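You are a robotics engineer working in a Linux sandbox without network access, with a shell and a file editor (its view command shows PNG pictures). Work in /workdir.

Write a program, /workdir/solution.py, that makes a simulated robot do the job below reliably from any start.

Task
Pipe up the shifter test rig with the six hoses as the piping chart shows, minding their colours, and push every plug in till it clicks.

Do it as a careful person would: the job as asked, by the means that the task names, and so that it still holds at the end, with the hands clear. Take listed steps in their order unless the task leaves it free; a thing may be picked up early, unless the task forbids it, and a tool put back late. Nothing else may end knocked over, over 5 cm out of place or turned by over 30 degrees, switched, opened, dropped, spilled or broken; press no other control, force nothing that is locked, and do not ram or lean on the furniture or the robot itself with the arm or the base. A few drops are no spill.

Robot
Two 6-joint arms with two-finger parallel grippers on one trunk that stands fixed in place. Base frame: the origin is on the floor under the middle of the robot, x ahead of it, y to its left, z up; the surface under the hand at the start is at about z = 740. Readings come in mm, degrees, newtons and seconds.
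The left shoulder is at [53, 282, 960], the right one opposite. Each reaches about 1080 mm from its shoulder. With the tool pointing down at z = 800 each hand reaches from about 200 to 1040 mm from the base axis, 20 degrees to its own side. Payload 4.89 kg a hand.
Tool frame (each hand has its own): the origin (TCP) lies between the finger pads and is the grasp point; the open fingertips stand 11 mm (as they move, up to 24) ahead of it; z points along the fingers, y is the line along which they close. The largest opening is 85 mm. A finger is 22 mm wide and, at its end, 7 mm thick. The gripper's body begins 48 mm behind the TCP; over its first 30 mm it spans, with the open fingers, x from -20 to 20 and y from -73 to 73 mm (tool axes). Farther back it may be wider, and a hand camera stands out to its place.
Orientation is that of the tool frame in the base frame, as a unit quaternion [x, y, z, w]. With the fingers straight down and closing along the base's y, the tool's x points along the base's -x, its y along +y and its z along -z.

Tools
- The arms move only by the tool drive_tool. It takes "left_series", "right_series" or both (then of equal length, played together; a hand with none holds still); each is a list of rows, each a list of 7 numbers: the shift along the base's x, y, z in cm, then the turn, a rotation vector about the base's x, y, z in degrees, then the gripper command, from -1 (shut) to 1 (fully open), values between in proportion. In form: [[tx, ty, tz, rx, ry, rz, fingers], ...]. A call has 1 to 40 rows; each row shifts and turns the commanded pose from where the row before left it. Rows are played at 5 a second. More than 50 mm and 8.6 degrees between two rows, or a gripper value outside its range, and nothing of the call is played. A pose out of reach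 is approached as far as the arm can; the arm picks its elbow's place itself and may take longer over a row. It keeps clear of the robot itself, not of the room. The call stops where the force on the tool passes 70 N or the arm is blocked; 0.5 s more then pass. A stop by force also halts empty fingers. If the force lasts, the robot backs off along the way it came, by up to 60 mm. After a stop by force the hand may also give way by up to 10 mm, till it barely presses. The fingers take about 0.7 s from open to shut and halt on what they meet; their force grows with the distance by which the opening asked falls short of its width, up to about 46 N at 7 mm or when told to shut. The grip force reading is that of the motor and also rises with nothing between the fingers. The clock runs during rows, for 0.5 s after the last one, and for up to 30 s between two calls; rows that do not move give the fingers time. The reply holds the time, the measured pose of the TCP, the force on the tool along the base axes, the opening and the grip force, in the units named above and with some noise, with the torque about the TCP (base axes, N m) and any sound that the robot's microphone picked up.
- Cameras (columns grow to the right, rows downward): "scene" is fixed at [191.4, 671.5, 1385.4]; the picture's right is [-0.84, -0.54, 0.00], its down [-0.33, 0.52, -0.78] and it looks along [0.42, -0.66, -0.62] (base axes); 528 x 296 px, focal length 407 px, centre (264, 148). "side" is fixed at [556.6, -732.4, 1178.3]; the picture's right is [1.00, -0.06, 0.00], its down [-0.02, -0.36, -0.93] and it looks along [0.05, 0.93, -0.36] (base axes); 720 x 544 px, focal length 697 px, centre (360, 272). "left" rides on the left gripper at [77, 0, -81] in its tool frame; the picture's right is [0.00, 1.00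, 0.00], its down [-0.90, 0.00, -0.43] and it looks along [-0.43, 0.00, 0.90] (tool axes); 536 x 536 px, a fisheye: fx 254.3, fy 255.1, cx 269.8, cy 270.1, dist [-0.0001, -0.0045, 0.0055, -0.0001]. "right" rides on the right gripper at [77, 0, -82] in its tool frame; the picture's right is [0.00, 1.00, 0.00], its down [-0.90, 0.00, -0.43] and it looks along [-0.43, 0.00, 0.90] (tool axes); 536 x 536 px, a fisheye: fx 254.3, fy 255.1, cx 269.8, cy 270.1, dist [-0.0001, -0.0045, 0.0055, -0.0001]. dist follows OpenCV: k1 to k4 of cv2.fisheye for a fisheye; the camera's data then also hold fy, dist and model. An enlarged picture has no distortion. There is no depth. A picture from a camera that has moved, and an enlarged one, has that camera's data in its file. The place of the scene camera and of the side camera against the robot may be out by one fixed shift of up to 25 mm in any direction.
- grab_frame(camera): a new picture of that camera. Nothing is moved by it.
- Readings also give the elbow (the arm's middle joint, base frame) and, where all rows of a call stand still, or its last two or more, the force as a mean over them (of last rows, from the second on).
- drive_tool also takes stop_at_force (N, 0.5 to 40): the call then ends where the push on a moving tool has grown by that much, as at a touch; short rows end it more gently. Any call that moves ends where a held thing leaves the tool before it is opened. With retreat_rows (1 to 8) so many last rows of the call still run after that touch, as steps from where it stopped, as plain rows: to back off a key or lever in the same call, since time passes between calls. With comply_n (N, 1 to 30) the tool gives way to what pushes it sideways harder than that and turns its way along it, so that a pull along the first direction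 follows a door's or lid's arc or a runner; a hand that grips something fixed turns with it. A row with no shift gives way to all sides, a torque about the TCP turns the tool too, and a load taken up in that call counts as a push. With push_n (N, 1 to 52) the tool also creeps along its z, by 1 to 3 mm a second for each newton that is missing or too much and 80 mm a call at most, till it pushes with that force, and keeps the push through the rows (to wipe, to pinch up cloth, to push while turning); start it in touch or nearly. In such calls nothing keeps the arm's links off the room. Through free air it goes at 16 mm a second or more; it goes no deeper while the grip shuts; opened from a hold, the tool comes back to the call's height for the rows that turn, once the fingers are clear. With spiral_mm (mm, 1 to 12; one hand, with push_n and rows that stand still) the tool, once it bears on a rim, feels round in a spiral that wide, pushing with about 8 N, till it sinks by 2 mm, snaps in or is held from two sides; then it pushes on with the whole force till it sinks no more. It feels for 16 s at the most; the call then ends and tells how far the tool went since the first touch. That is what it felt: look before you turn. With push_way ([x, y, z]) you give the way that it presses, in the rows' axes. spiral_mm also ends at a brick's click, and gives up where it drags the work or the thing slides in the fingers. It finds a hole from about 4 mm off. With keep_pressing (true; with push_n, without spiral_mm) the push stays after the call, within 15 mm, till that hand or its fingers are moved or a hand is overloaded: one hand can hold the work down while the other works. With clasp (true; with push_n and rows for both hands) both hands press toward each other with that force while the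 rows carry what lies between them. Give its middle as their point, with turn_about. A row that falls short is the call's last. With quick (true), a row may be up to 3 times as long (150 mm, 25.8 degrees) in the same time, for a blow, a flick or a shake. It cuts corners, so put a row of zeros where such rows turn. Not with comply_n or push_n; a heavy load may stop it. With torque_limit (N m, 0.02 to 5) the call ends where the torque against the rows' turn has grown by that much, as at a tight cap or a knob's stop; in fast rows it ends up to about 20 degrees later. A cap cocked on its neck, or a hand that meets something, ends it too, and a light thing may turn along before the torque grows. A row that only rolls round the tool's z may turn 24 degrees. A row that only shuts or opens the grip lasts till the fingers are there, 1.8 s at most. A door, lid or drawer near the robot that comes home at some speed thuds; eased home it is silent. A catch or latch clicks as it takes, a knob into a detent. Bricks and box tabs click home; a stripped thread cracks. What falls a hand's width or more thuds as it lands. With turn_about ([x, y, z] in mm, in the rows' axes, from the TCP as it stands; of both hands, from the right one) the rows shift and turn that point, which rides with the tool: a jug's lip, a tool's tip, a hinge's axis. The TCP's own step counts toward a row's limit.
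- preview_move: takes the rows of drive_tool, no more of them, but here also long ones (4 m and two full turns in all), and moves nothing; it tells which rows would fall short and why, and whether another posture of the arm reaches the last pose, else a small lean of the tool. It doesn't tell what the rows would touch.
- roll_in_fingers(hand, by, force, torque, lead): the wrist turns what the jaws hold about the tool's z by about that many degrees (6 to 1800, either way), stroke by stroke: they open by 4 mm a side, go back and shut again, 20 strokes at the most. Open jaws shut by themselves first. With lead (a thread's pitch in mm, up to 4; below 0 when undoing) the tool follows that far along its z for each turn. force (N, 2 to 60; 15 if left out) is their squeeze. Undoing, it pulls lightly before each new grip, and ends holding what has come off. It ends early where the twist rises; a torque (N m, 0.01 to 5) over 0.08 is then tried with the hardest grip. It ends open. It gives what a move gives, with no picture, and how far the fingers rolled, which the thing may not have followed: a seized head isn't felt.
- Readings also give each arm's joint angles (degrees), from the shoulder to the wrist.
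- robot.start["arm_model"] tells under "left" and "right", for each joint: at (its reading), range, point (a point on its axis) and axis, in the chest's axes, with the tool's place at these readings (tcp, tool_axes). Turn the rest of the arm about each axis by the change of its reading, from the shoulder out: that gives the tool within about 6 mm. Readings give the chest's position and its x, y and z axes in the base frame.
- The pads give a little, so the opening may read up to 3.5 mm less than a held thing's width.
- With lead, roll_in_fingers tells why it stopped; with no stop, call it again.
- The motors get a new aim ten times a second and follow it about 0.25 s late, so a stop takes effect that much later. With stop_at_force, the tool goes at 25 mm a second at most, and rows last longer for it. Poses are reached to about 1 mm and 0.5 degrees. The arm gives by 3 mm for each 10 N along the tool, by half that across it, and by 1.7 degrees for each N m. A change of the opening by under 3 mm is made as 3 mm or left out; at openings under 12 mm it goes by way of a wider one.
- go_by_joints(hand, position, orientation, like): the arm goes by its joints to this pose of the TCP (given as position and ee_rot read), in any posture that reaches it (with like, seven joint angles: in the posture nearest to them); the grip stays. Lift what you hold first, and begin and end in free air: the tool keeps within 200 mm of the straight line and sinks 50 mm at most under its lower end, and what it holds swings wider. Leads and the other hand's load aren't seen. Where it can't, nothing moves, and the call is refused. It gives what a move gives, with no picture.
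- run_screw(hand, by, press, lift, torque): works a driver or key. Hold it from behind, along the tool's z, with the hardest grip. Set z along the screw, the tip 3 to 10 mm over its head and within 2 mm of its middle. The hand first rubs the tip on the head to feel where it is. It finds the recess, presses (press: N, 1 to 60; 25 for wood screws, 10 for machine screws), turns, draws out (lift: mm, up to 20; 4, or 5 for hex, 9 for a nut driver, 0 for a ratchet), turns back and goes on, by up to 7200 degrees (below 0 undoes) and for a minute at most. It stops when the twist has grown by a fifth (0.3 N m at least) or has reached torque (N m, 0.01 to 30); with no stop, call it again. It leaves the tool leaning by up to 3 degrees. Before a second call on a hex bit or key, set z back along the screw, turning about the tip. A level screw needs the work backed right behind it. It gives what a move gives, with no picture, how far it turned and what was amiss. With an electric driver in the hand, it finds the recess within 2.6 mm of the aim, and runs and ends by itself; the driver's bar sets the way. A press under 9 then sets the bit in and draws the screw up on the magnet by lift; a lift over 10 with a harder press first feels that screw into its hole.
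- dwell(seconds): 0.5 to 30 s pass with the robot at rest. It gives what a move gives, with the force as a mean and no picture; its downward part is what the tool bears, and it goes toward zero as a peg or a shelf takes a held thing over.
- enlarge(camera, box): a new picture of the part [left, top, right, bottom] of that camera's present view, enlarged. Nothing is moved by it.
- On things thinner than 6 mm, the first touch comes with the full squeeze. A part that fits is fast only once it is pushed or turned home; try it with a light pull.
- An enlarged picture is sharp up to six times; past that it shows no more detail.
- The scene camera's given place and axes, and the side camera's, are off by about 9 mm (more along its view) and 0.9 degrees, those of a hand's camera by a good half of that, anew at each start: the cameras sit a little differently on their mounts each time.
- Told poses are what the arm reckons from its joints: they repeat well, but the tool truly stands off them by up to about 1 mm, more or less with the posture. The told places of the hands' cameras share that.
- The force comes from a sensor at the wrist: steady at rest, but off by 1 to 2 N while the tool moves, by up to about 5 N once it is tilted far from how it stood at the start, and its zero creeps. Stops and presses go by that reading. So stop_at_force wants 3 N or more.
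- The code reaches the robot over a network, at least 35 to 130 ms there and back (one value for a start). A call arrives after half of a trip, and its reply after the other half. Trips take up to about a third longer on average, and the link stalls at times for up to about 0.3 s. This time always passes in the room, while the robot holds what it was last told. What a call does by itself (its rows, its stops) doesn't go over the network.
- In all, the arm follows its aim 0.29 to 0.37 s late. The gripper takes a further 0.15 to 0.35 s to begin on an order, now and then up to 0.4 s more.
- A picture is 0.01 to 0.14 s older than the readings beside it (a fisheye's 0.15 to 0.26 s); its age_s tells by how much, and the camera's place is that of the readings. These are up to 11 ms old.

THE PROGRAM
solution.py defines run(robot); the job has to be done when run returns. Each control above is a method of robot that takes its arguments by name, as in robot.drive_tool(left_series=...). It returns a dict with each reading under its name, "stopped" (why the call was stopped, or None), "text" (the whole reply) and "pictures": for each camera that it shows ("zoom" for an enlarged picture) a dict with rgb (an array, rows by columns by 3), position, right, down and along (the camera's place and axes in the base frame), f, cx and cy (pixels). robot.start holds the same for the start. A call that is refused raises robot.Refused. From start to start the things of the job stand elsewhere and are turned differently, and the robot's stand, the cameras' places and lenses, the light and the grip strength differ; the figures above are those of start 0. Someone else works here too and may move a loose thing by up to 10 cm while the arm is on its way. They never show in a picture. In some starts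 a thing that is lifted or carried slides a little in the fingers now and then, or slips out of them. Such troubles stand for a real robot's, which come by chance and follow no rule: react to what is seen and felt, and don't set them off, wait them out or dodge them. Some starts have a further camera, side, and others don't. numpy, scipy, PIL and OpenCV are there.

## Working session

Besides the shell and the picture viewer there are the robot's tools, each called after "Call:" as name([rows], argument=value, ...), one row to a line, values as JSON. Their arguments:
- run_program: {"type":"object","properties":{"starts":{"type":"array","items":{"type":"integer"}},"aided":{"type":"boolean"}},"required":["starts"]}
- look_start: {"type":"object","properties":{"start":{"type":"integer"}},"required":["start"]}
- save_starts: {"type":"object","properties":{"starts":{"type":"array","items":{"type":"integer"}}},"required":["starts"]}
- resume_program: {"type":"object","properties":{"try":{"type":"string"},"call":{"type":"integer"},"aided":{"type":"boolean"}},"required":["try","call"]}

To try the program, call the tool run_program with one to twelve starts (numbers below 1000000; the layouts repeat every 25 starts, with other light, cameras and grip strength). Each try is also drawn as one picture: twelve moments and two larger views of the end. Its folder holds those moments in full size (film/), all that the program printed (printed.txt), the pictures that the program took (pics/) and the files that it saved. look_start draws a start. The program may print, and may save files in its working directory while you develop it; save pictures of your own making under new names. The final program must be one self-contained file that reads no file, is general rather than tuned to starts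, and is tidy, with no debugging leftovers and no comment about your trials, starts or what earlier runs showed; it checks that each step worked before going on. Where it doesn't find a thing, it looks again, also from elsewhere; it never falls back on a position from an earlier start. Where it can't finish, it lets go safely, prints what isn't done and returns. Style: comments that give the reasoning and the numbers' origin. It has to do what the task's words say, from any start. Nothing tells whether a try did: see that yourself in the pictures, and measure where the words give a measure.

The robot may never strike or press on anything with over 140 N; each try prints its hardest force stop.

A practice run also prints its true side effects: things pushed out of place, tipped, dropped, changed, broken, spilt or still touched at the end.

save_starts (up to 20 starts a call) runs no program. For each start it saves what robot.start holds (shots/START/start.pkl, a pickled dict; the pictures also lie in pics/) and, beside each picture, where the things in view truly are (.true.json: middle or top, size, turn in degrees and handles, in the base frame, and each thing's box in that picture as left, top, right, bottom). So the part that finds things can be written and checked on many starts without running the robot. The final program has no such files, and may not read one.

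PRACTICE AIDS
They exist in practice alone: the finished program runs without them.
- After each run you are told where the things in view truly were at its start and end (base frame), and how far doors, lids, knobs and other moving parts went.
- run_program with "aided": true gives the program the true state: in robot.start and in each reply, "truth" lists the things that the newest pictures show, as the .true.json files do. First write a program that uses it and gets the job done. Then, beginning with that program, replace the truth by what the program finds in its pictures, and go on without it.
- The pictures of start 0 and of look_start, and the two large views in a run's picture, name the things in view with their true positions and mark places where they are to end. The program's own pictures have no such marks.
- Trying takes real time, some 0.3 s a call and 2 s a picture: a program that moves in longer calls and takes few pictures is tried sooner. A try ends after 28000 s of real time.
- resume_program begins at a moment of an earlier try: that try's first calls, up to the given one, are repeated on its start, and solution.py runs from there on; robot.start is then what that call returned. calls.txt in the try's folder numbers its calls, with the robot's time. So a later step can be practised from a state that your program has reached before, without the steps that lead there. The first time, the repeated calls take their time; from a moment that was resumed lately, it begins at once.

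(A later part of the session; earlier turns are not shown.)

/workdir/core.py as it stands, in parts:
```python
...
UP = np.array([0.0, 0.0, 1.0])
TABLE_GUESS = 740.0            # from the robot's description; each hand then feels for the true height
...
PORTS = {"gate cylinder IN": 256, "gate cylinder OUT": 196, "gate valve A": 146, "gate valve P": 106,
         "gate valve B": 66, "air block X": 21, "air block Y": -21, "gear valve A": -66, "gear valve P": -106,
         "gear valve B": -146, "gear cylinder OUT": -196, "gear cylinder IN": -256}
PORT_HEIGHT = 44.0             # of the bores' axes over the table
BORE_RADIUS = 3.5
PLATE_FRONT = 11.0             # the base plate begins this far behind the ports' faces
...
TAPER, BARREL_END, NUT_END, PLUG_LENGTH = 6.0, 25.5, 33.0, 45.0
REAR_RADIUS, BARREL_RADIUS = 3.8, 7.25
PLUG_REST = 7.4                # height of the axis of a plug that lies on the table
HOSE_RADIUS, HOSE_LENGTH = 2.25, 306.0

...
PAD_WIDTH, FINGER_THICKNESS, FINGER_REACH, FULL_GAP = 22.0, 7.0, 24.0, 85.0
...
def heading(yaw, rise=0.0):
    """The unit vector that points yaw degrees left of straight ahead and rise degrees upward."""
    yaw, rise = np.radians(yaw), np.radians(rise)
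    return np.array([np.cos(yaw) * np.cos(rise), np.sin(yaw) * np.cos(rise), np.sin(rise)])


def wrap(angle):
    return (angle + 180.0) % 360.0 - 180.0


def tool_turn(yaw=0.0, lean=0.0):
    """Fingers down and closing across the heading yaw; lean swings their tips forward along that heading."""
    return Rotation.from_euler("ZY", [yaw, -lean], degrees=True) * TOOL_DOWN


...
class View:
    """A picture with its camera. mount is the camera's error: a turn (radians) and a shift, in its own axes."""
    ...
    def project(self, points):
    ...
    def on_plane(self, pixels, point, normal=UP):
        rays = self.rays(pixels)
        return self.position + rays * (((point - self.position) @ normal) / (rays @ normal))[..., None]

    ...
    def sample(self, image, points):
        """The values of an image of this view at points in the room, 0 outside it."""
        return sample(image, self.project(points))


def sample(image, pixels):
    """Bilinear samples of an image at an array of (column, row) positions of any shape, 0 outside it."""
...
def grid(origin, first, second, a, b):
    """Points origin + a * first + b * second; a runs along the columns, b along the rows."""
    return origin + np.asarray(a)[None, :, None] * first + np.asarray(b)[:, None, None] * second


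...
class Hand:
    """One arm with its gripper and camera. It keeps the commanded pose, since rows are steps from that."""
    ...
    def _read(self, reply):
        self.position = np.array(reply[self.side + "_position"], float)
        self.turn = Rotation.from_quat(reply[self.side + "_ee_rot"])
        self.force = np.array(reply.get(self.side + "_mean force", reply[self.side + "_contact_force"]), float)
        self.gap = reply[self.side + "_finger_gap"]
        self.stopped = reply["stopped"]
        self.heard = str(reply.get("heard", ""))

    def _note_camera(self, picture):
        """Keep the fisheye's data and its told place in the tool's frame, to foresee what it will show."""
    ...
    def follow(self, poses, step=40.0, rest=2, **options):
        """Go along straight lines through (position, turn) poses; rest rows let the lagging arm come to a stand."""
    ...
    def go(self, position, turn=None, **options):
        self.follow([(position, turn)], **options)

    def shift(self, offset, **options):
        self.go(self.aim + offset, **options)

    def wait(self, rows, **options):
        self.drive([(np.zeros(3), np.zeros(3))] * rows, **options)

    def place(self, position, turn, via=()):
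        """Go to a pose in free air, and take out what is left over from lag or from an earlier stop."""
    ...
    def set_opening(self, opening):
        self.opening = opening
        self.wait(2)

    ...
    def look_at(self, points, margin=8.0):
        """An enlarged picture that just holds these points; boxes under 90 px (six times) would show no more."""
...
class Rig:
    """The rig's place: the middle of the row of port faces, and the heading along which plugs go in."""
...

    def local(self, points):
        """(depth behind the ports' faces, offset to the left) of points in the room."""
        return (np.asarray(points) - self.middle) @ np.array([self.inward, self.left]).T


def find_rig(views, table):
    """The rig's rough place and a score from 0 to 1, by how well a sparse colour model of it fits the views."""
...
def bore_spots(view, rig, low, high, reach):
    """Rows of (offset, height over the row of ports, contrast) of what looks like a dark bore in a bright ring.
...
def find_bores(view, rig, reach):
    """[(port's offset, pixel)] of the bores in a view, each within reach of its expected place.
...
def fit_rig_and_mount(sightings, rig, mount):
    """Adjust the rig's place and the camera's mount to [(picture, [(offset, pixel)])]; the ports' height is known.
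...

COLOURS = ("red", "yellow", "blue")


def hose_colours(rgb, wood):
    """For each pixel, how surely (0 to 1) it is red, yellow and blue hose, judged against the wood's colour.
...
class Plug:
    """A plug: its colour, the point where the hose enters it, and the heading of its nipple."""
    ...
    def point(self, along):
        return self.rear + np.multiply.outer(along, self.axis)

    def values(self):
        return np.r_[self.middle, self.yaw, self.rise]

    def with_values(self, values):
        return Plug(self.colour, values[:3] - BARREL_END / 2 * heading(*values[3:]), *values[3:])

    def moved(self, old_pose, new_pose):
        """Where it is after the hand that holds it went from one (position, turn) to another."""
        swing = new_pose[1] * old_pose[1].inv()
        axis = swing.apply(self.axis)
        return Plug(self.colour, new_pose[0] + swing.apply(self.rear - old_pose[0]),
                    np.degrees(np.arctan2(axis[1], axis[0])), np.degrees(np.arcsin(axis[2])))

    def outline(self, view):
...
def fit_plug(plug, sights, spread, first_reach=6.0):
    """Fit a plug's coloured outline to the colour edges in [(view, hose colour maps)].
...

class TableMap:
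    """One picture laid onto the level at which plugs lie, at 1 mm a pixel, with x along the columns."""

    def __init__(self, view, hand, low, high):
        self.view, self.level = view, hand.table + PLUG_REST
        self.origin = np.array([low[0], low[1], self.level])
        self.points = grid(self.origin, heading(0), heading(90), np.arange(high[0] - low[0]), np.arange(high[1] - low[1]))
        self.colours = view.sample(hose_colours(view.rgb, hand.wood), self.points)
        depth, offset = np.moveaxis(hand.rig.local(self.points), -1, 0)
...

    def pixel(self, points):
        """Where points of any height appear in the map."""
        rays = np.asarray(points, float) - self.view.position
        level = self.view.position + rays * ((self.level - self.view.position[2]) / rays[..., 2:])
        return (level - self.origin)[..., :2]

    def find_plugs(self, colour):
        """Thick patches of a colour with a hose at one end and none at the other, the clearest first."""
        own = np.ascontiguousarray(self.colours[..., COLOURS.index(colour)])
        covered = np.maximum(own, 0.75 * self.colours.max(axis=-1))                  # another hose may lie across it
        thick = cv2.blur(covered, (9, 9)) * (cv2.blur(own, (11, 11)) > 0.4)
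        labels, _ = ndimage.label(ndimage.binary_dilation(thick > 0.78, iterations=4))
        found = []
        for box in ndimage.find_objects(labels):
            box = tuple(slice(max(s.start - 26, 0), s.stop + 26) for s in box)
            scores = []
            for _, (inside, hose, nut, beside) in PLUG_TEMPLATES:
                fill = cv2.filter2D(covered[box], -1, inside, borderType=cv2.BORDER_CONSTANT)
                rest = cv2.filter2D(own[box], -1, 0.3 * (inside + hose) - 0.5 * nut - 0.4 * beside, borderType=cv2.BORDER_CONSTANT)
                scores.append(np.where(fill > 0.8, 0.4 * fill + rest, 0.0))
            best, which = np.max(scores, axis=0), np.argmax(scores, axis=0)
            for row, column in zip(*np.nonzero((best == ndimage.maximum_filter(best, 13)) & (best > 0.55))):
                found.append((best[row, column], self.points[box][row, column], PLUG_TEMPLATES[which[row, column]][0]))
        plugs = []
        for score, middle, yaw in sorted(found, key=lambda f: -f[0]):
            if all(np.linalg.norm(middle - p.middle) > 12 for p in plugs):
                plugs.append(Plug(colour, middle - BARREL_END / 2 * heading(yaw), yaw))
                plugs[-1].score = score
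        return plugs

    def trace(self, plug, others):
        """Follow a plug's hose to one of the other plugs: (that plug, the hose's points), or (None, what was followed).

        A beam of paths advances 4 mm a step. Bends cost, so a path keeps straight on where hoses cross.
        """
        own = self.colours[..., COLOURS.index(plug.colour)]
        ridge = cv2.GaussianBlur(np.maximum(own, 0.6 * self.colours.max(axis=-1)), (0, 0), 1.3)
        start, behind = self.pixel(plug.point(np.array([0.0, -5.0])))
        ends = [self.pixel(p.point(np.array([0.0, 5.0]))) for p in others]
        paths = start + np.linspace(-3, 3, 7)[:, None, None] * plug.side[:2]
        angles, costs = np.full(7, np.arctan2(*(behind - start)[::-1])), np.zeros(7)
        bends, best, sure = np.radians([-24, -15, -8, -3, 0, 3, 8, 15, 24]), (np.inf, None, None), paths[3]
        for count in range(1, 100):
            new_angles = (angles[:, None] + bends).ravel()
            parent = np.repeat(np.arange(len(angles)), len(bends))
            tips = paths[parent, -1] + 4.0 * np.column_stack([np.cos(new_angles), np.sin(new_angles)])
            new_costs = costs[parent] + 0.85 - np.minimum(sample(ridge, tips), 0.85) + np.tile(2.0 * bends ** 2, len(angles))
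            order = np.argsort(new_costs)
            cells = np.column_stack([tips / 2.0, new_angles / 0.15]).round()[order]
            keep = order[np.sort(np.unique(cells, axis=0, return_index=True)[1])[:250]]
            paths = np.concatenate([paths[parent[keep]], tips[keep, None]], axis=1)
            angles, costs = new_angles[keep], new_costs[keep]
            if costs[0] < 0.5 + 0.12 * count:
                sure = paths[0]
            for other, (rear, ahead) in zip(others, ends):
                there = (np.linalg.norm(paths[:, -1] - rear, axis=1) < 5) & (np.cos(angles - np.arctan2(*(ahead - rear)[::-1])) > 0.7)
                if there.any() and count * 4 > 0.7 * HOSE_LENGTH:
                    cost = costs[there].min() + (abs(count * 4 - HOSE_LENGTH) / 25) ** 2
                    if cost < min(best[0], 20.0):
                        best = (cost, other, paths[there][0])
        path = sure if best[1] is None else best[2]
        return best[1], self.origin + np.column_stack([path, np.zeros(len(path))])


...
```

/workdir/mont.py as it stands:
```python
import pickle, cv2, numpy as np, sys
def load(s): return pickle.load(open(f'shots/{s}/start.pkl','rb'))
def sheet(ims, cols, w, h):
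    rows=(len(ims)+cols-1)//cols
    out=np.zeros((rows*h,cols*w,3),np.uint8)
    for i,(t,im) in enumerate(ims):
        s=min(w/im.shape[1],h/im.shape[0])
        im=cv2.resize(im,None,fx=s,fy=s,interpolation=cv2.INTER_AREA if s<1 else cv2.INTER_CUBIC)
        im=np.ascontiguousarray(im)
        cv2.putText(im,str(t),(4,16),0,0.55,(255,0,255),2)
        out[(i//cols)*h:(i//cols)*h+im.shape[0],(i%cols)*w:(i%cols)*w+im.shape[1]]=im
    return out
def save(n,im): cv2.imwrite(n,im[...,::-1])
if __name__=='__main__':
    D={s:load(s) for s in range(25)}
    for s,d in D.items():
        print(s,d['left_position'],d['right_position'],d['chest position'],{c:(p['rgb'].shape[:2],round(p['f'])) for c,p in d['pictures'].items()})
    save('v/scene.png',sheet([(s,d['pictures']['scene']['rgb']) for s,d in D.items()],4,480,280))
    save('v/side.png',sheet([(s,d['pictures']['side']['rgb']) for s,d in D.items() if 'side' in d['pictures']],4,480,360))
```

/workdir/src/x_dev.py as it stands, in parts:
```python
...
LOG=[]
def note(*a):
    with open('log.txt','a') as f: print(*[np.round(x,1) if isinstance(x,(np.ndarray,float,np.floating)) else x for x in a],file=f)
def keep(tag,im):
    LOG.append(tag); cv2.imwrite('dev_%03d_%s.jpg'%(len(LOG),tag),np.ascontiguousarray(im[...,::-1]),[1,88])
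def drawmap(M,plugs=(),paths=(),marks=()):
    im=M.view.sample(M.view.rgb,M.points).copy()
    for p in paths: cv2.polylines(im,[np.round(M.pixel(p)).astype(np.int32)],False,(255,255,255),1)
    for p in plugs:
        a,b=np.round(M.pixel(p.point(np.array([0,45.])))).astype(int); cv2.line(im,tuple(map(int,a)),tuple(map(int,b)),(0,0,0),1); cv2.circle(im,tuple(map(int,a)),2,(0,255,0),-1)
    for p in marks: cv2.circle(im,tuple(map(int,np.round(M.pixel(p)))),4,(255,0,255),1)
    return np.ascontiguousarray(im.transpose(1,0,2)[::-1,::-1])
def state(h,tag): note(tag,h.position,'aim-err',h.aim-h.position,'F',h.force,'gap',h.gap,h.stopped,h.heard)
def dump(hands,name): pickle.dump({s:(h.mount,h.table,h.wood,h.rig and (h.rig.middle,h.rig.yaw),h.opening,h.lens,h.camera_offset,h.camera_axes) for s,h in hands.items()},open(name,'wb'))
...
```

View /workdir/v/a.png

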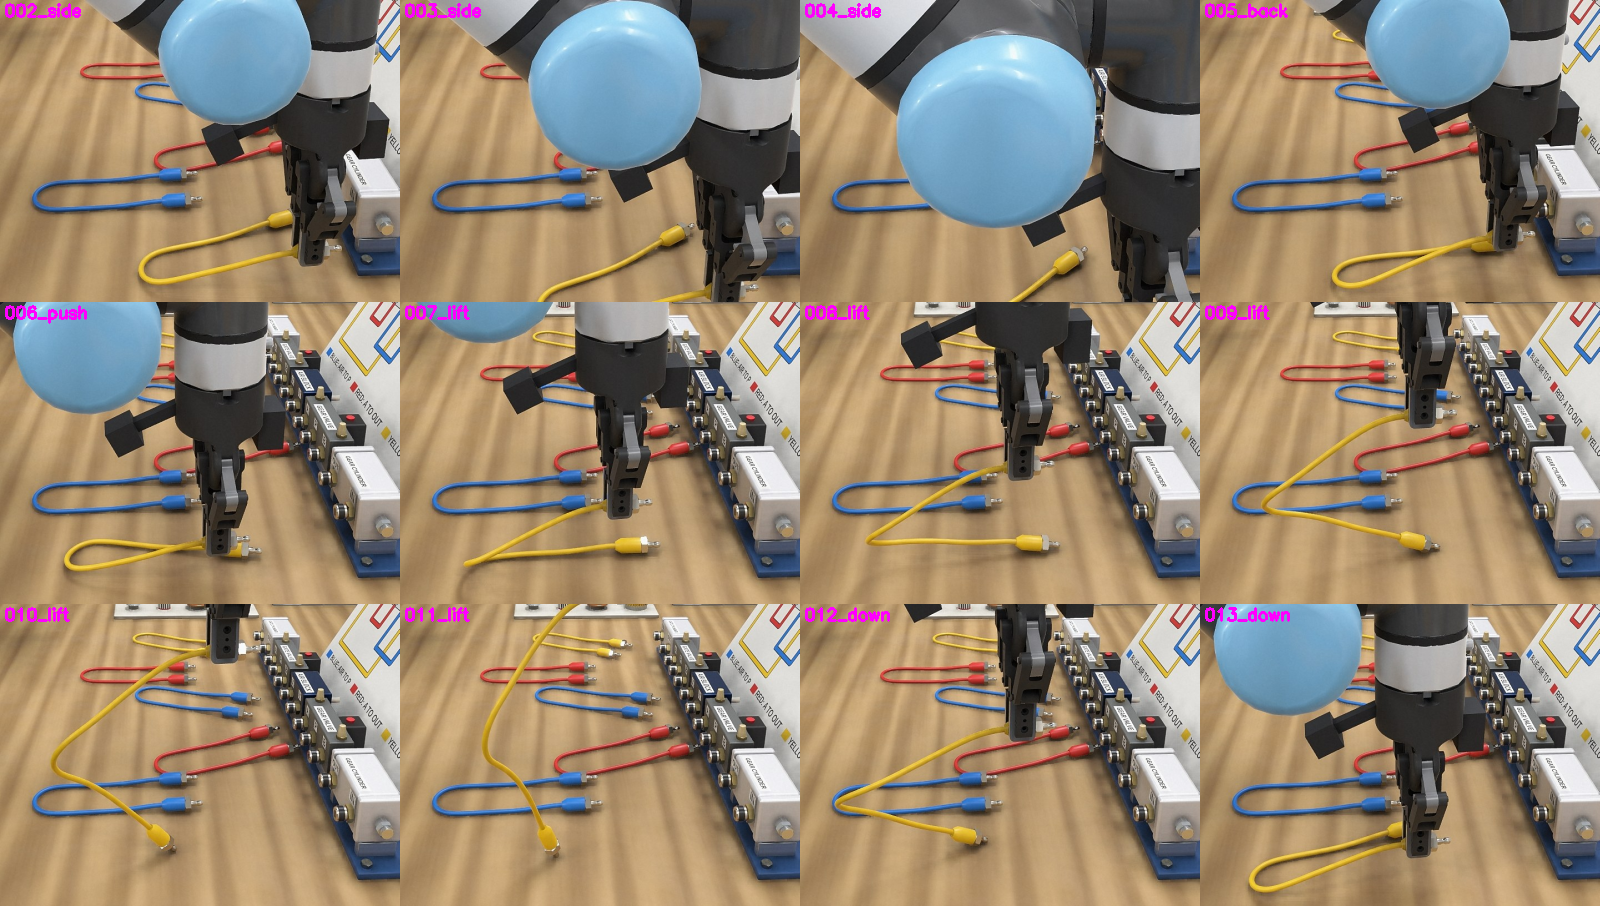

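```bash
cd /workdir; cat > t9.py <<'E'
from mont import *
from core import *
ims=[]
for s in range(25):
    st=load(s); V=[View(st['pictures'][h]) for h in('left','right')]
    rig,sc=find_rig(V,740)
    P=grid(np.array([0,0,740.]),-heading(90),-heading(0),np.arange(-700,700,4.),np.arange(-900,-100,4.))
    A=[v.sample(v.rgb,P) for v in V]
    d=[np.linalg.norm(P-v.position,axis=-1)+1000*(a.max(-1)<50) for v,a in zip(V,A)]
    im=np.where((d[0]<d[1])[...,None],A[0],A[1]).copy()
    sv=View(st['pictures']['scene']); S=sv.sample(sv.rgb,P); m=im.max(-1)<50; im[m]=S[m]
    cv2.rectangle(im,((700-460)//4,int(900-rig.middle[0]+240)//4),((700+400)//4,int(900-rig.middle[0]+450)//4),(0,255,0),1)
    ims.append((f'{s} {rig.middle[0]:.0f} {rig.middle[1]:.0f}',im))
save('v/a.png',sheet(ims,5,350,200))
E
python3 t9.py
```

```text
(no output)
```

View /workdir/v/a.png

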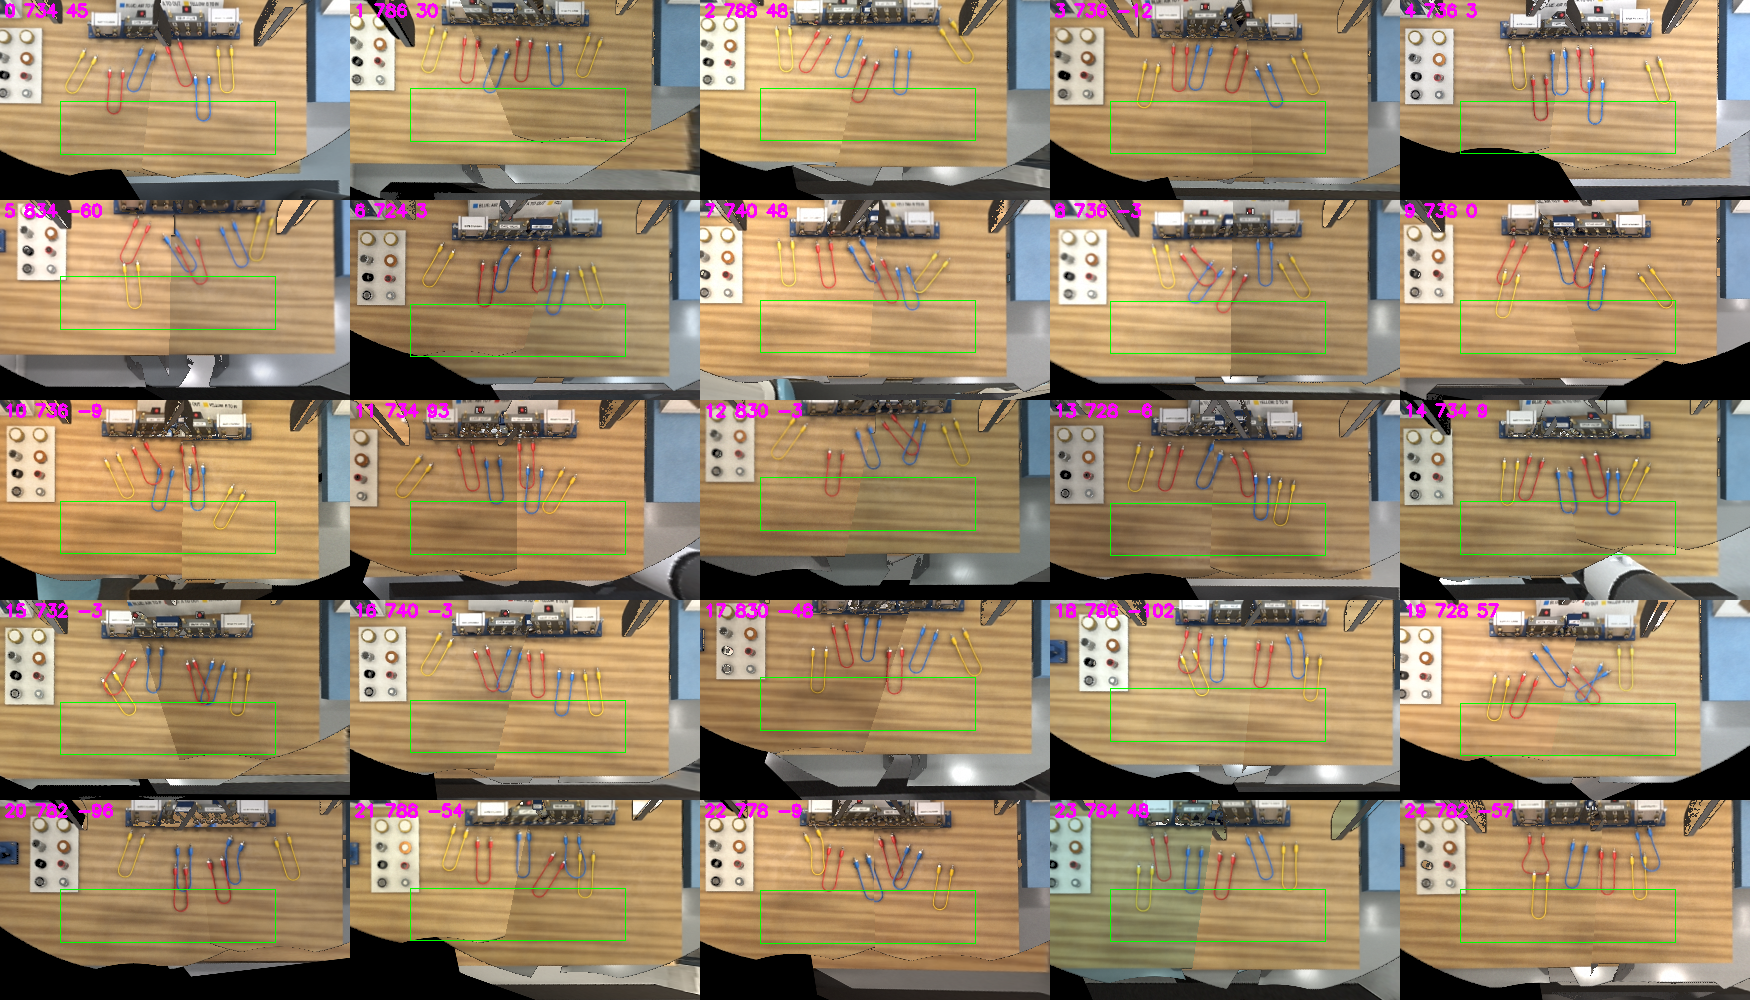

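```bash
cd /workdir; python3 - <<'E'
p='src/a_base.py'; s=open(p).read()
s=s.replace('''PORT_HEIGHT = 44.0 ''','''# The piping chart as (colour, inner port, outer port). Working outward leaves each hose free table to lie on.
CHART = [("blue", "air block X", "gate valve P"), ("yellow", "gate valve B", "gate cylinder IN"),
         ("red", "gate valve A", "gate cylinder OUT"), ("blue", "air block Y", "gear valve P"),
         ("red", "gear valve A", "gear cylinder OUT"), ("yellow", "gear valve B", "gear cylinder IN")]
PORT_HEIGHT = 44.0 ''')
s=s.replace('''PLUG_REST = 7.4                # height of the axis of a plug that lies on the table
''','''SEAT_DEPTH = PLUG_LENGTH - NUT_END     # the whole nipple goes into the port
PLUG_REST = 7.0                # height of the axis of a plug that lies on the table
''')
s=s.replace('''def wrap(angle):''','''def yaw_of(direction):
    return np.degrees(np.arctan2(direction[1], direction[0]))


def wrap(angle):''')
open(p,'w').write(s)

p='src/b_rig.py'; s=open(p).read()
s=s.replace('''    def local(self, points):
        """(depth behind the ports' faces, offset to the left) of points in the room."""
        return (np.asarray(points) - self.middle) @ np.array([self.inward, self.left]).T
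''','''    def spot(self, distance, offset, height=0.0):
        """The point that far in front of the ports' faces, to the left and over the table."""
        return self.port(offset) - distance * self.inward + (height - PORT_HEIGHT) * UP

    def local(self, points):
        """(distance in front of the ports' faces, offset to the left) of points in the room."""
        relative = np.asarray(points) - self.middle
        return -relative @ self.inward, relative @ self.left

    def seated_plug(self, offset, colour):
        return Plug(colour, self.port(offset) - NUT_END * self.inward, self.yaw)

    def clears(self, position, turn, opening, seated):
        """Whether the gripper in this pose keeps off the rig and the plugs that are in its ports."""
        # (height over the fingertips, half width beyond the gap, half thickness), measured in side views
        outline = [(0, 7, 11), (20, 12, 11), (37, 16, 11), (45, 30, 20), (60, 40, 20), (88, 62, 20)]
        points = [(x * thickness, y * (opening / 2 + width), FINGER_REACH - height)
                  for height, width, thickness in outline for x in (-1, 0, 1) for y in np.linspace(-1, 1, 9)]
        points = position + turn.apply(points)
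        distance, offset = self.local(points)
        height = points[:, 2] - self.middle[2] + PORT_HEIGHT
        hit = (abs(offset) < 305) & (((distance < 3) & (height < 56)) | ((distance < -12) & (height < 95)))
        for port in seated:
            hit |= (abs(offset - port) < BARREL_RADIUS + 3) & (distance < NUT_END + 2) & (height < 54)
        return not hit.any()
''')
open(p,'w').write(s)

p='src/c_hose.py'; s=open(p).read()
s=s.replace('''        axis = swing.apply(self.axis)
        return Plug(self.colour, new_pose[0] + swing.apply(self.rear - old_pose[0]),
                    np.degrees(np.arctan2(axis[1], axis[0])), np.degrees(np.arcsin(axis[2])))
''','''        axis = swing.apply(self.axis)
        rear = new_pose[0] + swing.apply(self.rear - old_pose[0])
        return Plug(self.colour, rear, yaw_of(axis), np.degrees(np.arcsin(axis[2])))
''')
i=s.index("class TableMap:"); j=s.index("    def pixel(self, points):")
s=s[:i]+'''class Hose:
    """A hose as a map shows it: the plug it was followed from, the plug at its other end (or None) and its course.

    seat is the offset of the port that holds the first plug, or None for a loose hose.
    """

    def __init__(self, table_map, first, second, path, seat=None):
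        self.map, self.first, self.second, self.path, self.seat = table_map, first, second, path, seat
        self.colour = first.colour
        self.plugs = [plug for plug in (first, second) if plug]
        self.bend = path[min(len(path) - 1, int(HOSE_LENGTH / 2 / TRACE_STEP))] if second is None else path[len(path) // 2]
        self.yaw = yaw_of(np.mean([plug.middle for plug in self.plugs], axis=0) - self.bend)
        self.points = np.concatenate([path] + [plug.point(np.arange(0.0, PLUG_LENGTH + 1, 5.0)) for plug in self.plugs])

    def end_on(self, sign):
        """The plug on the left (+1) or right (-1) leg of the U, told by the way it bends, so also where its legs cross."""
        steps = np.diff(self.path, axis=0)
        bends_left = np.cross(steps[:-1], steps[1:])[:, 2].sum() > 0
        return self.first if bends_left == (sign > 0) else self.second


class TableMap:
    """One picture laid onto the level at which plugs lie, at 1 mm a pixel, with x along the columns."""

    def __init__(self, view, hand, low, high):
        self.view, self.hand, self.level = view, hand, hand.table + PLUG_REST
        self.origin = np.array([low[0], low[1], self.level])
        self.points = grid(self.origin, heading(0), heading(90), np.arange(high[0] - low[0]), np.arange(high[1] - low[1]))
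        self.colours = view.sample(hose_colours(view.rgb, hand.wood), self.points)
        distance, offset = hand.rig.local(self.points)
        self.colours[distance < -PLATE_FRONT - 20] = 0                               # the chart has all three colours,
        self.colours[(distance < 3 - PLATE_FRONT) & (abs(offset) < 310), 2] = 0      # the plate is blue,
        self.colours[offset > 480] = 0                                               # and the tray holds red and brass parts
        self.hoses = []

    def read_hoses(self, seated):
        """Find the hoses that are loose or in one port only; seated gives the colour in each port that is done."""
        rig, found = self.hand.rig, []
        for colour in COLOURS:
            fixed = {offset: rig.seated_plug(offset, colour) for offset in seated if seated[offset] == colour}
            loose = [plug for plug in self.find_plugs(colour)
                     if all(np.linalg.norm(self.pixel(plug.middle) - self.pixel(f.middle)) > 22 for f in fixed.values())]
            starts = [(plug, offset) for offset, plug in fixed.items() if MATE[offset] not in seated and self.holds(plug.rear)]
            paired, single = [], []
            for plug, seat in starts + [(plug, None) for plug in loose]:
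                if plug not in paired:
                    other, path = self.trace(plug, [p for p in loose if p is not plug and p not in paired])
                    (found if other else single).append(Hose(self, plug, other, path, seat))
                    paired += [plug, other] if other else []
            found += [hose for hose in single if hose.first not in paired]
        self.hoses = found
        return found

    def holds(self, point):
        return bool(np.all((self.pixel(point) > 0) & (self.pixel(point) < self.colours.shape[1::-1])))

    def crowding(self, centre, yaw, opening, colour, radius, plug=None):
        """How much (0 to 1) of the ground under the fingers is covered by other things than what they are to take.

        That is a piece of hose or a plug, of this colour and radius, at centre.
        """
        across = np.arange(-opening / 2 - FINGER_THICKNESS - 1, opening / 2 + FINGER_THICKNESS + 1.1)
        ground = grid(centre, heading(yaw), heading(yaw + 90), np.arange(-PAD_WIDTH / 2 - 1, PAD_WIDTH / 2 + 1.1), across)
        colours = sample(self.colours, self.pixel(ground))
        colours[abs(across) < radius + 3, :, COLOURS.index(colour)] = 0
        covered = colours.max(axis=-1)
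        for other in (p for hose in self.hoses for p in hose.plugs if p is not plug):          # steel has no colour
            for along, size in ((BARREL_END + 2, 8.5), (NUT_END - 2, 8.5), (NUT_END + 4, 4.0), (PLUG_LENGTH - 3, 4.0)):
                covered[np.linalg.norm(ground - other.point(along), axis=-1) < size] = 1.0
        return float(covered.mean())

'''+s[j:]
s=s.replace('''COLOURS = ("red", "yellow", "blue")
''','''COLOURS = ("red", "yellow", "blue")
MATE = {PORTS[a]: PORTS[b] for _, inner, outer in CHART for a, b in ((inner, outer), (outer, inner))}
TRACE_STEP = 4.0
''')
s=s.replace("A beam of paths advances 4 mm a step. Bends cost","A beam of paths advances step by step. Bends cost")
s=s.replace("tips = paths[parent, -1] + 4.0 *","tips = paths[parent, -1] + TRACE_STEP *")
s=s.replace("count * 4 > 0.7","count * TRACE_STEP > 0.7").replace("abs(count * 4 - HOSE_LENGTH)","abs(count * TRACE_STEP - HOSE_LENGTH)")
s=s.replace("                plugs[-1].score = score\n","").replace("for score, middle, yaw in sorted(found","for _, middle, yaw in sorted(found")
open(p,'w').write(s)
E
cat > src/d_work.py <<'E'

GRASP_POINT = 13.5             # from a plug's rear: the pads then hold the barrel and leave the nut free
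PLUG_OPENING, HOSE_OPENING = 22.0, 16.0        # a few mm of play a side, and little room taken
CLEAR = 0.035                  # share of the ground under the fingers that blur alone may colour
TRAVEL_HEIGHT = 130.0          # of the TCP: the fingertips then pass over the rig, which is 90 mm high
CARRY_HEIGHT = 68.0            # of a carried plug: the fingertips then pass over the plugs in the ports
GENTLE = 7.0                   # a hose weighs next to nothing, so this much force means that something is caught


def feel_table(hand, spot):
    """Touch the table with the shut fingers at a free spot and keep its height."""
    hand.opening = 0.0
    above = spot + (FINGER_REACH + 20) * UP
    hand.follow([(above + 130 * UP, tool_turn()), (above, None)])
    hand.shift(-50 * UP, step=2, rest=0, stop_at_force=4)
    touched = bool(hand.stopped)
    hand.wait(2)
    if touched:
        hand.table = hand.position[2] - FINGER_REACH
    hand.opening = FULL_GAP
    hand.shift(100 * UP, rest=0)
    return touched


def calibrate(hand, rough):
    """Find the ports, and with them how the hand's camera sits, from five sides. True if the views agree."""
    hand.rig = Rig([*rough.middle[:2], hand.table + PORT_HEIGHT], rough.yaw)
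    pictures = []
    for offset, yaw, lean, back, up, width in [(110, 0, 25, 110, 140, 130), (110, 35, 22, 70, 100, 130),
                                               (110, -35, 22, 70, 100, 130), (190, 0, 15, 50, 75, 95), (60, 0, 15, 50, 75, 95)]:
        rig, offset = hand.rig, offset * hand.sign
        hand.go(rig.port(offset) - back * heading(rig.yaw + yaw) + up * UP, tool_turn(rig.yaw + yaw, lean), rest=3)
        view = hand.look_at([rig.port(offset - width), rig.port(offset + width)])
        bores = find_bores(view, rig, 35 if len(pictures) < 3 else 10)
        pictures.append((view.picture, bores))
        if bores:
            hand.rig, hand.mount, _ = fit_rig_and_mount([p for p in pictures if p[1]], rig, hand.mount)
    sightings = [(p, find_bores(View(p, hand.mount), hand.rig, 4)) for p, _ in pictures]
    sightings = [s for s in sightings if s[1]]
    if len(sightings) < 4:
        return False
    hand.rig, hand.mount, miss = fit_rig_and_mount(sightings, hand.rig, hand.mount)
    note('calibrated', hand.side, hand.table, hand.rig.middle, hand.rig.yaw, hand.mount[3:], round(miss, 2), [len(s[1]) for s in sightings])  #DEV
    return miss < 0.6


def rise(hand):
    """Straight up to where the hand may move freely."""
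    if hand.aim[2] < hand.table + TRAVEL_HEIGHT - 1:
        hand.go(np.array([*hand.aim[:2], hand.table + TRAVEL_HEIGHT]), rest=0)


def survey(hand, nadir, height, corners, seated):
    """Map the table between these corners, with the camera that high over the point nadir."""
    rise(hand)
    turn = tool_turn(hand.rig.yaw)
    hand.opening = FULL_GAP
    hand.go(nadir + height * UP - turn.apply(hand.camera_offset), turn, rest=4)
    table_map = TableMap(hand.look_at(corners, margin=2), hand, np.min(corners, axis=0).round(), np.max(corners, axis=0).round())
    table_map.read_hoses(seated)
    keep_map(table_map)  #DEV
    return table_map


def sight_of(hand, plug):
    view = hand.look_at(grid(plug.middle, plug.axis, plug.side, [-35, 40], [-35, 35]))
    return view, hose_colours(view.rgb, hand.wood)


def close_on(hand, position, turn, width):
    """Lower the open fingers from just above to this pose and shut them. True if they hold something that wide."""
    hand.go(position + 14 * UP, turn, step=8, rest=0, stop_at_force=GENTLE)
    if not hand.stopped:
        hand.go(position, turn, step=3, rest=2, stop_at_force=5)
    state(hand, '  lowered')  #DEV
    if hand.position[2] < position[2] + 1.5:
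        opening = hand.opening
        hand.set_opening(0.0)
        state(hand, '  shut')  #DEV
        if abs(hand.gap - width) < 1.6:
            return True
        hand.set_opening(opening)
    rise(hand)
    return False


def let_go(hand, opening):
    hand.set_opening(opening)
    rise(hand)


def hose_pose(hand, point, yaw):
    """The pose for pinching a hose: the fingertips have to reach below its middle, 2 mm over the table."""
    return np.array([*point[:2], hand.table + FINGER_REACH + 0.7]), tool_turn(yaw)


def plug_pose(hand, plug):
    """The pose for taking a plug, with the fingertips 2 mm over the table."""
    return np.array([*plug.point(GRASP_POINT)[:2], hand.table + FINGER_REACH + 2.0]), tool_turn(plug.yaw)


def can_take(table_map, plug, seated):
    hand = table_map.hand
    crowding = table_map.crowding(plug.point(GRASP_POINT), plug.yaw, PLUG_OPENING, plug.colour, BARREL_RADIUS, plug)
    note('  can take', plug.colour, np.array(hand.rig.local(plug.point(45.))), plug.yaw, round(crowding, 3), hand.rig.clears(*plug_pose(hand, plug), PLUG_OPENING, seated))  #DEV
    return crowding < CLEAR and hand.rig.clears(*plug_pose(hand, plug), PLUG_OPENING, seated)


def pinch(hose, wanted, final_yaw, seated):
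    """Pinch a hose at the clear place nearest to the point wanted. Returns that place and the hand's yaw, or None.

    Of the two yaws that fit a place, the one is taken that is nearer to final_yaw.
    """
    hand, options = hose.map.hand, []
    nearest = np.linalg.norm(hose.path - wanted, axis=1).argmin()
    for index in range(4, len(hose.path) - 4):
        piece = hose.path[index - 3:index + 4]
        centre = hose.map.view.on_plane(hose.map.view.project(piece.mean(axis=0)), (hand.table + HOSE_RADIUS) * UP)
        yaw = final_yaw + wrap(2 * (yaw_of(piece[-1] - piece[0]) - final_yaw)) / 2
        if hand.rig.clears(*hose_pose(hand, centre, yaw), HOSE_OPENING, seated):
            crowding = hose.map.crowding(piece.mean(axis=0), yaw, HOSE_OPENING, hose.colour, HOSE_RADIUS + 1)
            options.append((abs(index - nearest) * TRACE_STEP / 100 + crowding / CLEAR, index, centre, yaw))
    if not options:
        return None
    _, index, centre, yaw = min(options, key=lambda option: option[0])
    note('  pinch', hose.colour, 'at', index, 'wanted', nearest, 'of', len(hose.path), 'cost', round(_, 2), 'yaw', yaw)  #DEV
    position, turn = hose_pose(hand, centre, yaw)
    hand.opening = HOSE_OPENING
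    hand.place(position + 60 * UP, turn, via=[(position + 110 * UP, turn)])
    return (centre, yaw) if close_on(hand, position, turn, 2 * HOSE_RADIUS) else None


def drag(hand, poses):
    """Lift a pinched hose over the others, pull it through these poses and lay it down."""
    lift = 22 * UP
    hand.follow([(hand.aim + lift, None)] + [(position + lift, turn) for position, turn in poses]
                + [(poses[-1][0] + 2 * UP, None)], step=20, stop_at_force=GENTLE)
    state(hand, '  dragged')  #DEV
    let_go(hand, HOSE_OPENING)


class Grip:
    """A plug in a hand, kept as it was seen at one pose of that hand."""

    def __init__(self, hand, plug):
        # The flat pads centre the barrel between them and turn it parallel to themselves.
        across = hand.turn.apply([0, 1, 0])
        middle = plug.middle - across * ((plug.middle - hand.position) @ across)
        self.hand, self.pose = hand, (hand.position, hand.turn)
        self.plug = plug.with_values(np.r_[middle, yaw_of(across) - 90, plug.rise])

    def now(self):
        return self.plug.moved(self.pose, (self.hand.position, self.hand.turn))

    def pose_for(self, tip):
        """The hand's pose that puts the nipple's tip there, pointing the way that plugs go in."""
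        rig = self.hand.rig
        swing = Rotation.from_matrix(np.array([rig.inward, rig.left, UP]).T @ self.plug.frame)
        return tip + swing.apply(self.pose[0] - self.plug.point(PLUG_LENGTH)), swing * self.pose[1]


def take_plug(hand, plug):
    """Measure a plug from two sides, the second time from right above the grasp, and take it. Returns a Grip or None."""
    hand.opening = PLUG_OPENING
    hand.go(plug.middle + 20 * plug.axis + 50 * hand.sign * plug.side + 125 * UP, tool_turn(plug.yaw), rest=3)
    sights = [sight_of(hand, plug)]
    plug, share = fit_plug(plug, sights, np.array([8, 8, 1, 15, 2.0]))
    if share < 0.3:
        keep('unseen', sights[0][0].rgb)  #DEV
        return None
    position, turn = plug_pose(hand, plug)
    hand.place(position + 60 * UP, turn, via=[(position + 85 * UP, turn)])
    sights.append(sight_of(hand, plug))
    plug, share = fit_plug(plug, sights, np.array([8, 8, 3, 15, 3.0]), first_reach=4.0)
    note('  plug', plug.middle - hand.table * UP, plug.yaw, 'rise', plug.rise, 'share', round(share, 2))  #DEV
    if share < 0.45:
        keep('unseen', sights[1][0].rgb)  #DEV
        return None
    return Grip(hand, plug) if close_on(hand, *plug_pose(hand, plug), 2 * BARREL_RADIUS) else None


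def carry(grip, offset, swing):
    """Bring a plug over a port's front. It comes in from swing mm to the side, where friction keeps the other plug."""
    hand, rig = grip.hand, grip.hand.rig
    plug = grip.now()
    distance, _ = rig.local(plug.point(PLUG_LENGTH))
    poses = [(hand.aim + (hand.table + CARRY_HEIGHT - plug.middle[2]) * UP, None)]
    if distance > 160:
        poses.append(grip.pose_for(rig.spot(135, offset + swing, CARRY_HEIGHT)))
    poses += [grip.pose_for(rig.spot(14, offset + side, CARRY_HEIGHT)) for side in (swing, 0)]
    hand.follow(poses, step=20, rest=0, stop_at_force=GENTLE)
    state(hand, '  carried')  #DEV
    return not hand.stopped and hand.gap > BARREL_RADIUS


def push_home(grip, offset):
    """Line the held plug up with a port and push it in. True once it has clicked."""
    hand, rig = grip.hand, grip.hand.rig
    hand.place(*grip.pose_for(rig.spot(11, offset, PORT_HEIGHT)))
    sight = sight_of(hand, grip.now())
    seen, share = fit_plug(grip.now(), [sight], np.array([4, 1, 2, 1.5, 4.0]), first_reach=4.0)
    note('  in hand', seen.values() - grip.now().values(), 'tip', seen.point(45.) - grip.now().point(45.), round(share, 2), 'bores', bore_spots(sight[0], rig, offset, offset, 4) - [offset, 0, 0])  #DEV
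    keep('hand', sight[0].rgb)  #DEV
    hand.go(*grip.pose_for(rig.spot(2, offset, PORT_HEIGHT)), step=4, stop_at_force=5)
    hand.wait(2, push_n=45, spiral_mm=5, push_way=[float(v) for v in rig.inward])
    note('  ', hand.text[:600])  #DEV
    state(hand, '  pushed'); note('  tip', grip.now().point(45.) - rig.port(offset))  #DEV
    return "snap" in hand.heard
E
cat > src/e_job.py <<'E'

# Loose hoses wait in lanes 130 mm apart, in the order in which they lie, from FRONT to LANE_END before the ports.
# A hose in its ports hangs out by 180 mm; a U with its plugs is 195 mm long and, once pulled, up to 95 mm wide.
LANES = {("yellow", 1): 325, ("red", 1): 195, ("blue", 1): 65, ("red", -1): -65, ("blue", -1): -195, ("yellow", -1): -325}
FRONT, LANE_END = 205.0, 440.0


class Job:
    def __init__(self, robot):
        self.robot = robot
        self.hands = {1: Hand(robot, "left"), -1: Hand(robot, "right")}
        self.seated = {}           # the colour of the plug in each port that is done, by the port's offset
        self.active = None

    def park(self, hand):
        rise(hand)
        hand.go(np.array([480.0, hand.sign * 400.0, hand.table + 280.0]), tool_turn(), rest=0)

    def use(self, sign):
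        """The hand of that side, with the other one out of its way."""
        if self.active != sign:
            self.park(self.hands[-sign])
            self.active = sign
        return self.hands[sign]

    def prepare(self):
        views = [View(self.robot.start["pictures"][hand.side]) for hand in self.hands.values()]
        rough, _ = find_rig(views, TABLE_GUESS)
        for sign in self.hands:
            hand = self.use(sign)
            if not (feel_table(hand, rough.spot(430, sign * 200)) and calibrate(hand, rough)):
                return False
        return True

    def survey_side(self, sign):
        hand = self.use(sign)
        corners = [hand.rig.spot(d, sign * o) for d in (-25, 480) for o in (-110, 460)]
        return survey(hand, hand.rig.spot(275, sign * 175), 440, corners, self.seated)

    def survey_round(self, sign, distance, offset, near, far, width):
        """A closer map with the camera straight over a place, reaching that far toward the rig, back and aside."""
        hand = self.use(sign)
        corners = [hand.rig.spot(max(d, -25), offset + o) for d in (distance - near, distance + far) for o in (-width, width)]
        return survey(hand, hand.rig.spot(distance, offset), max(260, 1.4 * near), corners, self.seated)

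    def loose_hoses(self):
        """The loose hoses on both sides, each with the side whose ports it is meant for."""
        seen = [hose for sign in (self.active, -self.active) for hose in self.survey_side(sign).hoses if hose.seat is None]
        hoses = []
        for hose in sorted(seen, key=lambda h: (h.second is None, -h.map.hand.sign * h.map.hand.rig.local(h.bend)[1])):
            if all(np.linalg.norm(a.middle - b.middle) > 12 or a.colour != b.colour for h in hoses for a in h.plugs for b in hose.plugs):
                hose.offset = hose.map.hand.rig.local(hose.points)[1].mean()
                hoses.append(hose)
        for hose in hoses:
            twins = [h.offset for h in hoses if h.colour == hose.colour and h.second and hose.second]
            parting = np.mean(twins if len(twins) == 2 else [LANES[hose.colour, sign] for sign in self.hands])
            hose.side = 1 if hose.offset > parting else -1
        return hoses

    def in_front(self, hose):
        return hose.seat is None and hose.map.hand.rig.local(hose.points)[0].min() < FRONT

    def tow(self, hose):
        """Pull a loose hose back into its lane by its bend, so that the plugs trail and point at the rig."""
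        note('tow', hose.colour, hose.side)  #DEV
        lane = LANES[hose.colour, hose.side]
        distance, offset = hose.map.hand.rig.local(hose.bend)
        table_map = self.survey_round(hose.side, distance, offset, 230, 90, 200)
        hand, rig = table_map.hand, table_map.hand.rig
        again = [h for h in table_map.hoses if h.colour == hose.colour and h.seat is None]
        hose = min(again, key=lambda h: np.linalg.norm(h.bend - hose.bend), default=None)
        if hose is None:
            return
        swing = wrap(rig.yaw - hose.yaw)
        held = pinch(hose, hose.bend, rig.yaw - swing / 2, self.seated)
        if held:
            centre, yaw = held
            reach = Rotation.from_euler("z", swing, degrees=True).apply(centre - hose.bend)
            bend_goals = [rig.spot(d, lane) for d in (np.clip(distance + 20, FRONT + 25, LANE_END - 60), LANE_END)]
            drag(hand, [hose_pose(hand, goal + reach, yaw + swing) for goal in bend_goals])

    def clear_front(self):
        """Lay the loose hoses into their lanes, so that none gets buried. The rearmost goes first: its way is free."""
        for _ in range(12):
            strays = [hose for hose in self.loose_hoses() if self.in_front(hose)]
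            if not strays:
                return
            self.tow(max(strays, key=lambda h: h.map.hand.rig.local(h.path)[0].max()))

    def free_plug(self, hose, plug, sign):
        """Move a plug that the fingers can't get at by its hose, to a clear place on that side of the other plug."""
        note('free', hose.colour)  #DEV

    def plug_in(self, hand, plug, offset, swing):
        grip = take_plug(hand, plug)
        if grip is None:
            return
        if carry(grip, offset, swing) and push_home(grip, offset):
            self.seated[offset] = plug.colour
        let_go(hand, PLUG_OPENING + 3)

    def connect(self, colour, inner, outer):
        sign = int(np.sign(inner))
        for _ in range(4):
            note('connect', colour, inner, outer, 'seated', inner in self.seated, outer in self.seated)  #DEV
            if inner not in self.seated:
                table_map = self.survey_side(sign)
                hand = table_map.hand
                hoses = [h for h in table_map.hoses if h.colour == colour and h.seat is None and h.second]
                hose = max(hoses, key=lambda h: sign * hand.rig.local(h.bend)[1], default=None)
                if hose is None or any(self.in_front(h) for h in table_map.hoses):
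                    self.clear_front()
                    continue
                plug = hose.end_on(-sign)
                if not can_take(table_map, plug, self.seated):
                    self.free_plug(hose, plug, -sign)
                    continue
                crowded = any(0 < sign * (port - inner) < 160 and sign * port > sign * outer for port in self.seated)
                self.plug_in(hand, plug, inner, sign * (-25 if crowded else 70))
            elif outer not in self.seated:
                table_map = self.survey_round(sign, 90, inner + sign * 80, 120, 150, 170)
                hose = next((h for h in table_map.hoses if h.seat == inner), None)
                if hose is None or hose.second is None or not can_take(table_map, hose.second, self.seated):
                    self.free_plug(hose, hose.second, sign)
                    continue
                self.plug_in(table_map.hand, hose.second, outer, 0)
            else:
                return True
        return False


def run(robot):
    job = Job(robot)
    if not job.prepare():
        print("Not done: the rig's ports were not found.")
        return
    job.clear_front()
    for colour, inner, outer in CHART:
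        checkpoint(job)  #DEV
        job.connect(colour, PORTS[inner], PORTS[outer])
    job.survey_side(1); job.survey_side(-1)  #DEV
    for hand in job.hands.values():
        job.park(hand)
    print(len(job.seated), 'seated')  #DEV
E
python3 - <<'E'
p='/workdir/src/a_base.py'; s=open(p).read()
s=s.replace('''        self.heard = str(reply.get("heard", ""))
''','''        self.heard = str(reply.get("heard", ""))
        self.text = reply["text"]; CALLS[0] = reply["clock"]  #DEV
''')
open(p,'w').write(s)
p='/workdir/src/x_dev.py'; s=open(p).read()
s=s.replace("LOG=[]","LOG=[]; CALLS=[0]")
s=s.replace("print(*[np.round(x,1)","print('%4d'%CALLS[0],*[np.round(x,1)")
s=s.replace("LOG.append(tag); cv2","LOG.append(tag); note('  pic',len(LOG),tag); cv2")
s+='''def keep_map(M):
    keep('map',drawmap(M,[p for h in M.hoses for p in h.plugs],[h.path for h in M.hoses]))
    note('  hoses',[(h.colour[0],h.seat,len(h.path)*(1 if h.second else -1)) for h in M.hoses])
def checkpoint(job):
    dump({h.side:h for h in job.hands.values()},'state_%d.pkl'%CALLS[0]); note('checkpoint',job.seated)
'''
open(p,'w').write(s)
E
cat > mk.sh <<'E'
cd /workdir; cat src/a_base.py src/b_rig.py src/c_hose.py src/d_work.py src/e_job.py src/x_dev.py $1 > solution.py; cp solution.py core.py; python3 -c "import solution"
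E
sh mk.sh
```

```text
(no output)
```

Call:
run_program(starts=[0])

```text
start 0: the program ran to its end; ended at 3785 s after 1747 calls; force stops 0; side effects: none; picture: runs/013_start0/film.png
truly, at the start (base frame, mm): blue hose middle [599.0, 148.0, 743.0]; blue hose plug middle [699.0, 136.0, 747.0], turned -112.0 degrees; blue hose plug middle [680.0, 88.0, 747.0], turned -112.0 degrees; blue hose middle [491.0, -109.0, 743.0]; blue hose plug middle [587.0, -80.0, 747.0], turned -88.0 degrees; blue hose plug middle [589.0, -131.0, 747.0], turned -88.0 degrees; red hose middle [512.0, 240.0, 743.0]; red hose plug middle [611.0, 261.0, 747.0], turned -93.0 degrees; red hose plug middle [608.0, 209.0, 747.0], turned -93.0 degrees; red hose middle [626.0, -25.0, 743.0]; red hose plug middle [709.0, 31.0, 747.0], turned -71.0 degrees; red hose plug middle [726.0, -18.0, 747.0], turned -71.0 degrees; yellow hose middle [589.0, 390.0, 743.0]; yellow hose plug middle [687.0, 365.0, 747.0], turned -119.0 degrees; yellow hose plug middle [661.0, 320.0, 747.0], turned -119.0 degrees; yellow hose middle [603.0, -200.0, 743.0]
truly, at the end (base frame, mm): blue hose middle [333.0, 137.0, 744.0]; blue hose plug middle [431.0, 160.0, 747.0], turned -93.0 degrees; blue hose plug middle [429.0, 103.0, 747.0], turned -94.0 degrees; blue hose middle [628.0, -13.0, 770.0]; blue hose plug middle [725.0, 26.0, 785.0], turned -90.0 degrees; blue hose plug middle [721.0, -59.0, 786.0], turned -90.0 degrees; red hose middle [334.0, 264.0, 744.0]; red hose plug middle [432.0, 268.0, 747.0], turned -99.0 degrees; red hose plug middle [429.0, 249.0, 747.0], turned -87.0 degrees; red hose middle [355.0, -15.0, 744.0]; red hose plug middle [447.0, 48.0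, 747.0], turned -77.0 degrees; red hose plug middle [454.0, -66.0, 747.0], turned -96.0 degrees; yellow hose middle [358.0, 380.0, 744.0]; yellow hose plug middle [428.0, 402.0, 747.0], turned -119.0 degrees; yellow hose plug middle [460.0, 299.0, 747.0], turned -110.0 degrees; yellow hose middle [352.0, -276.0, 744.0]
1 seated
```

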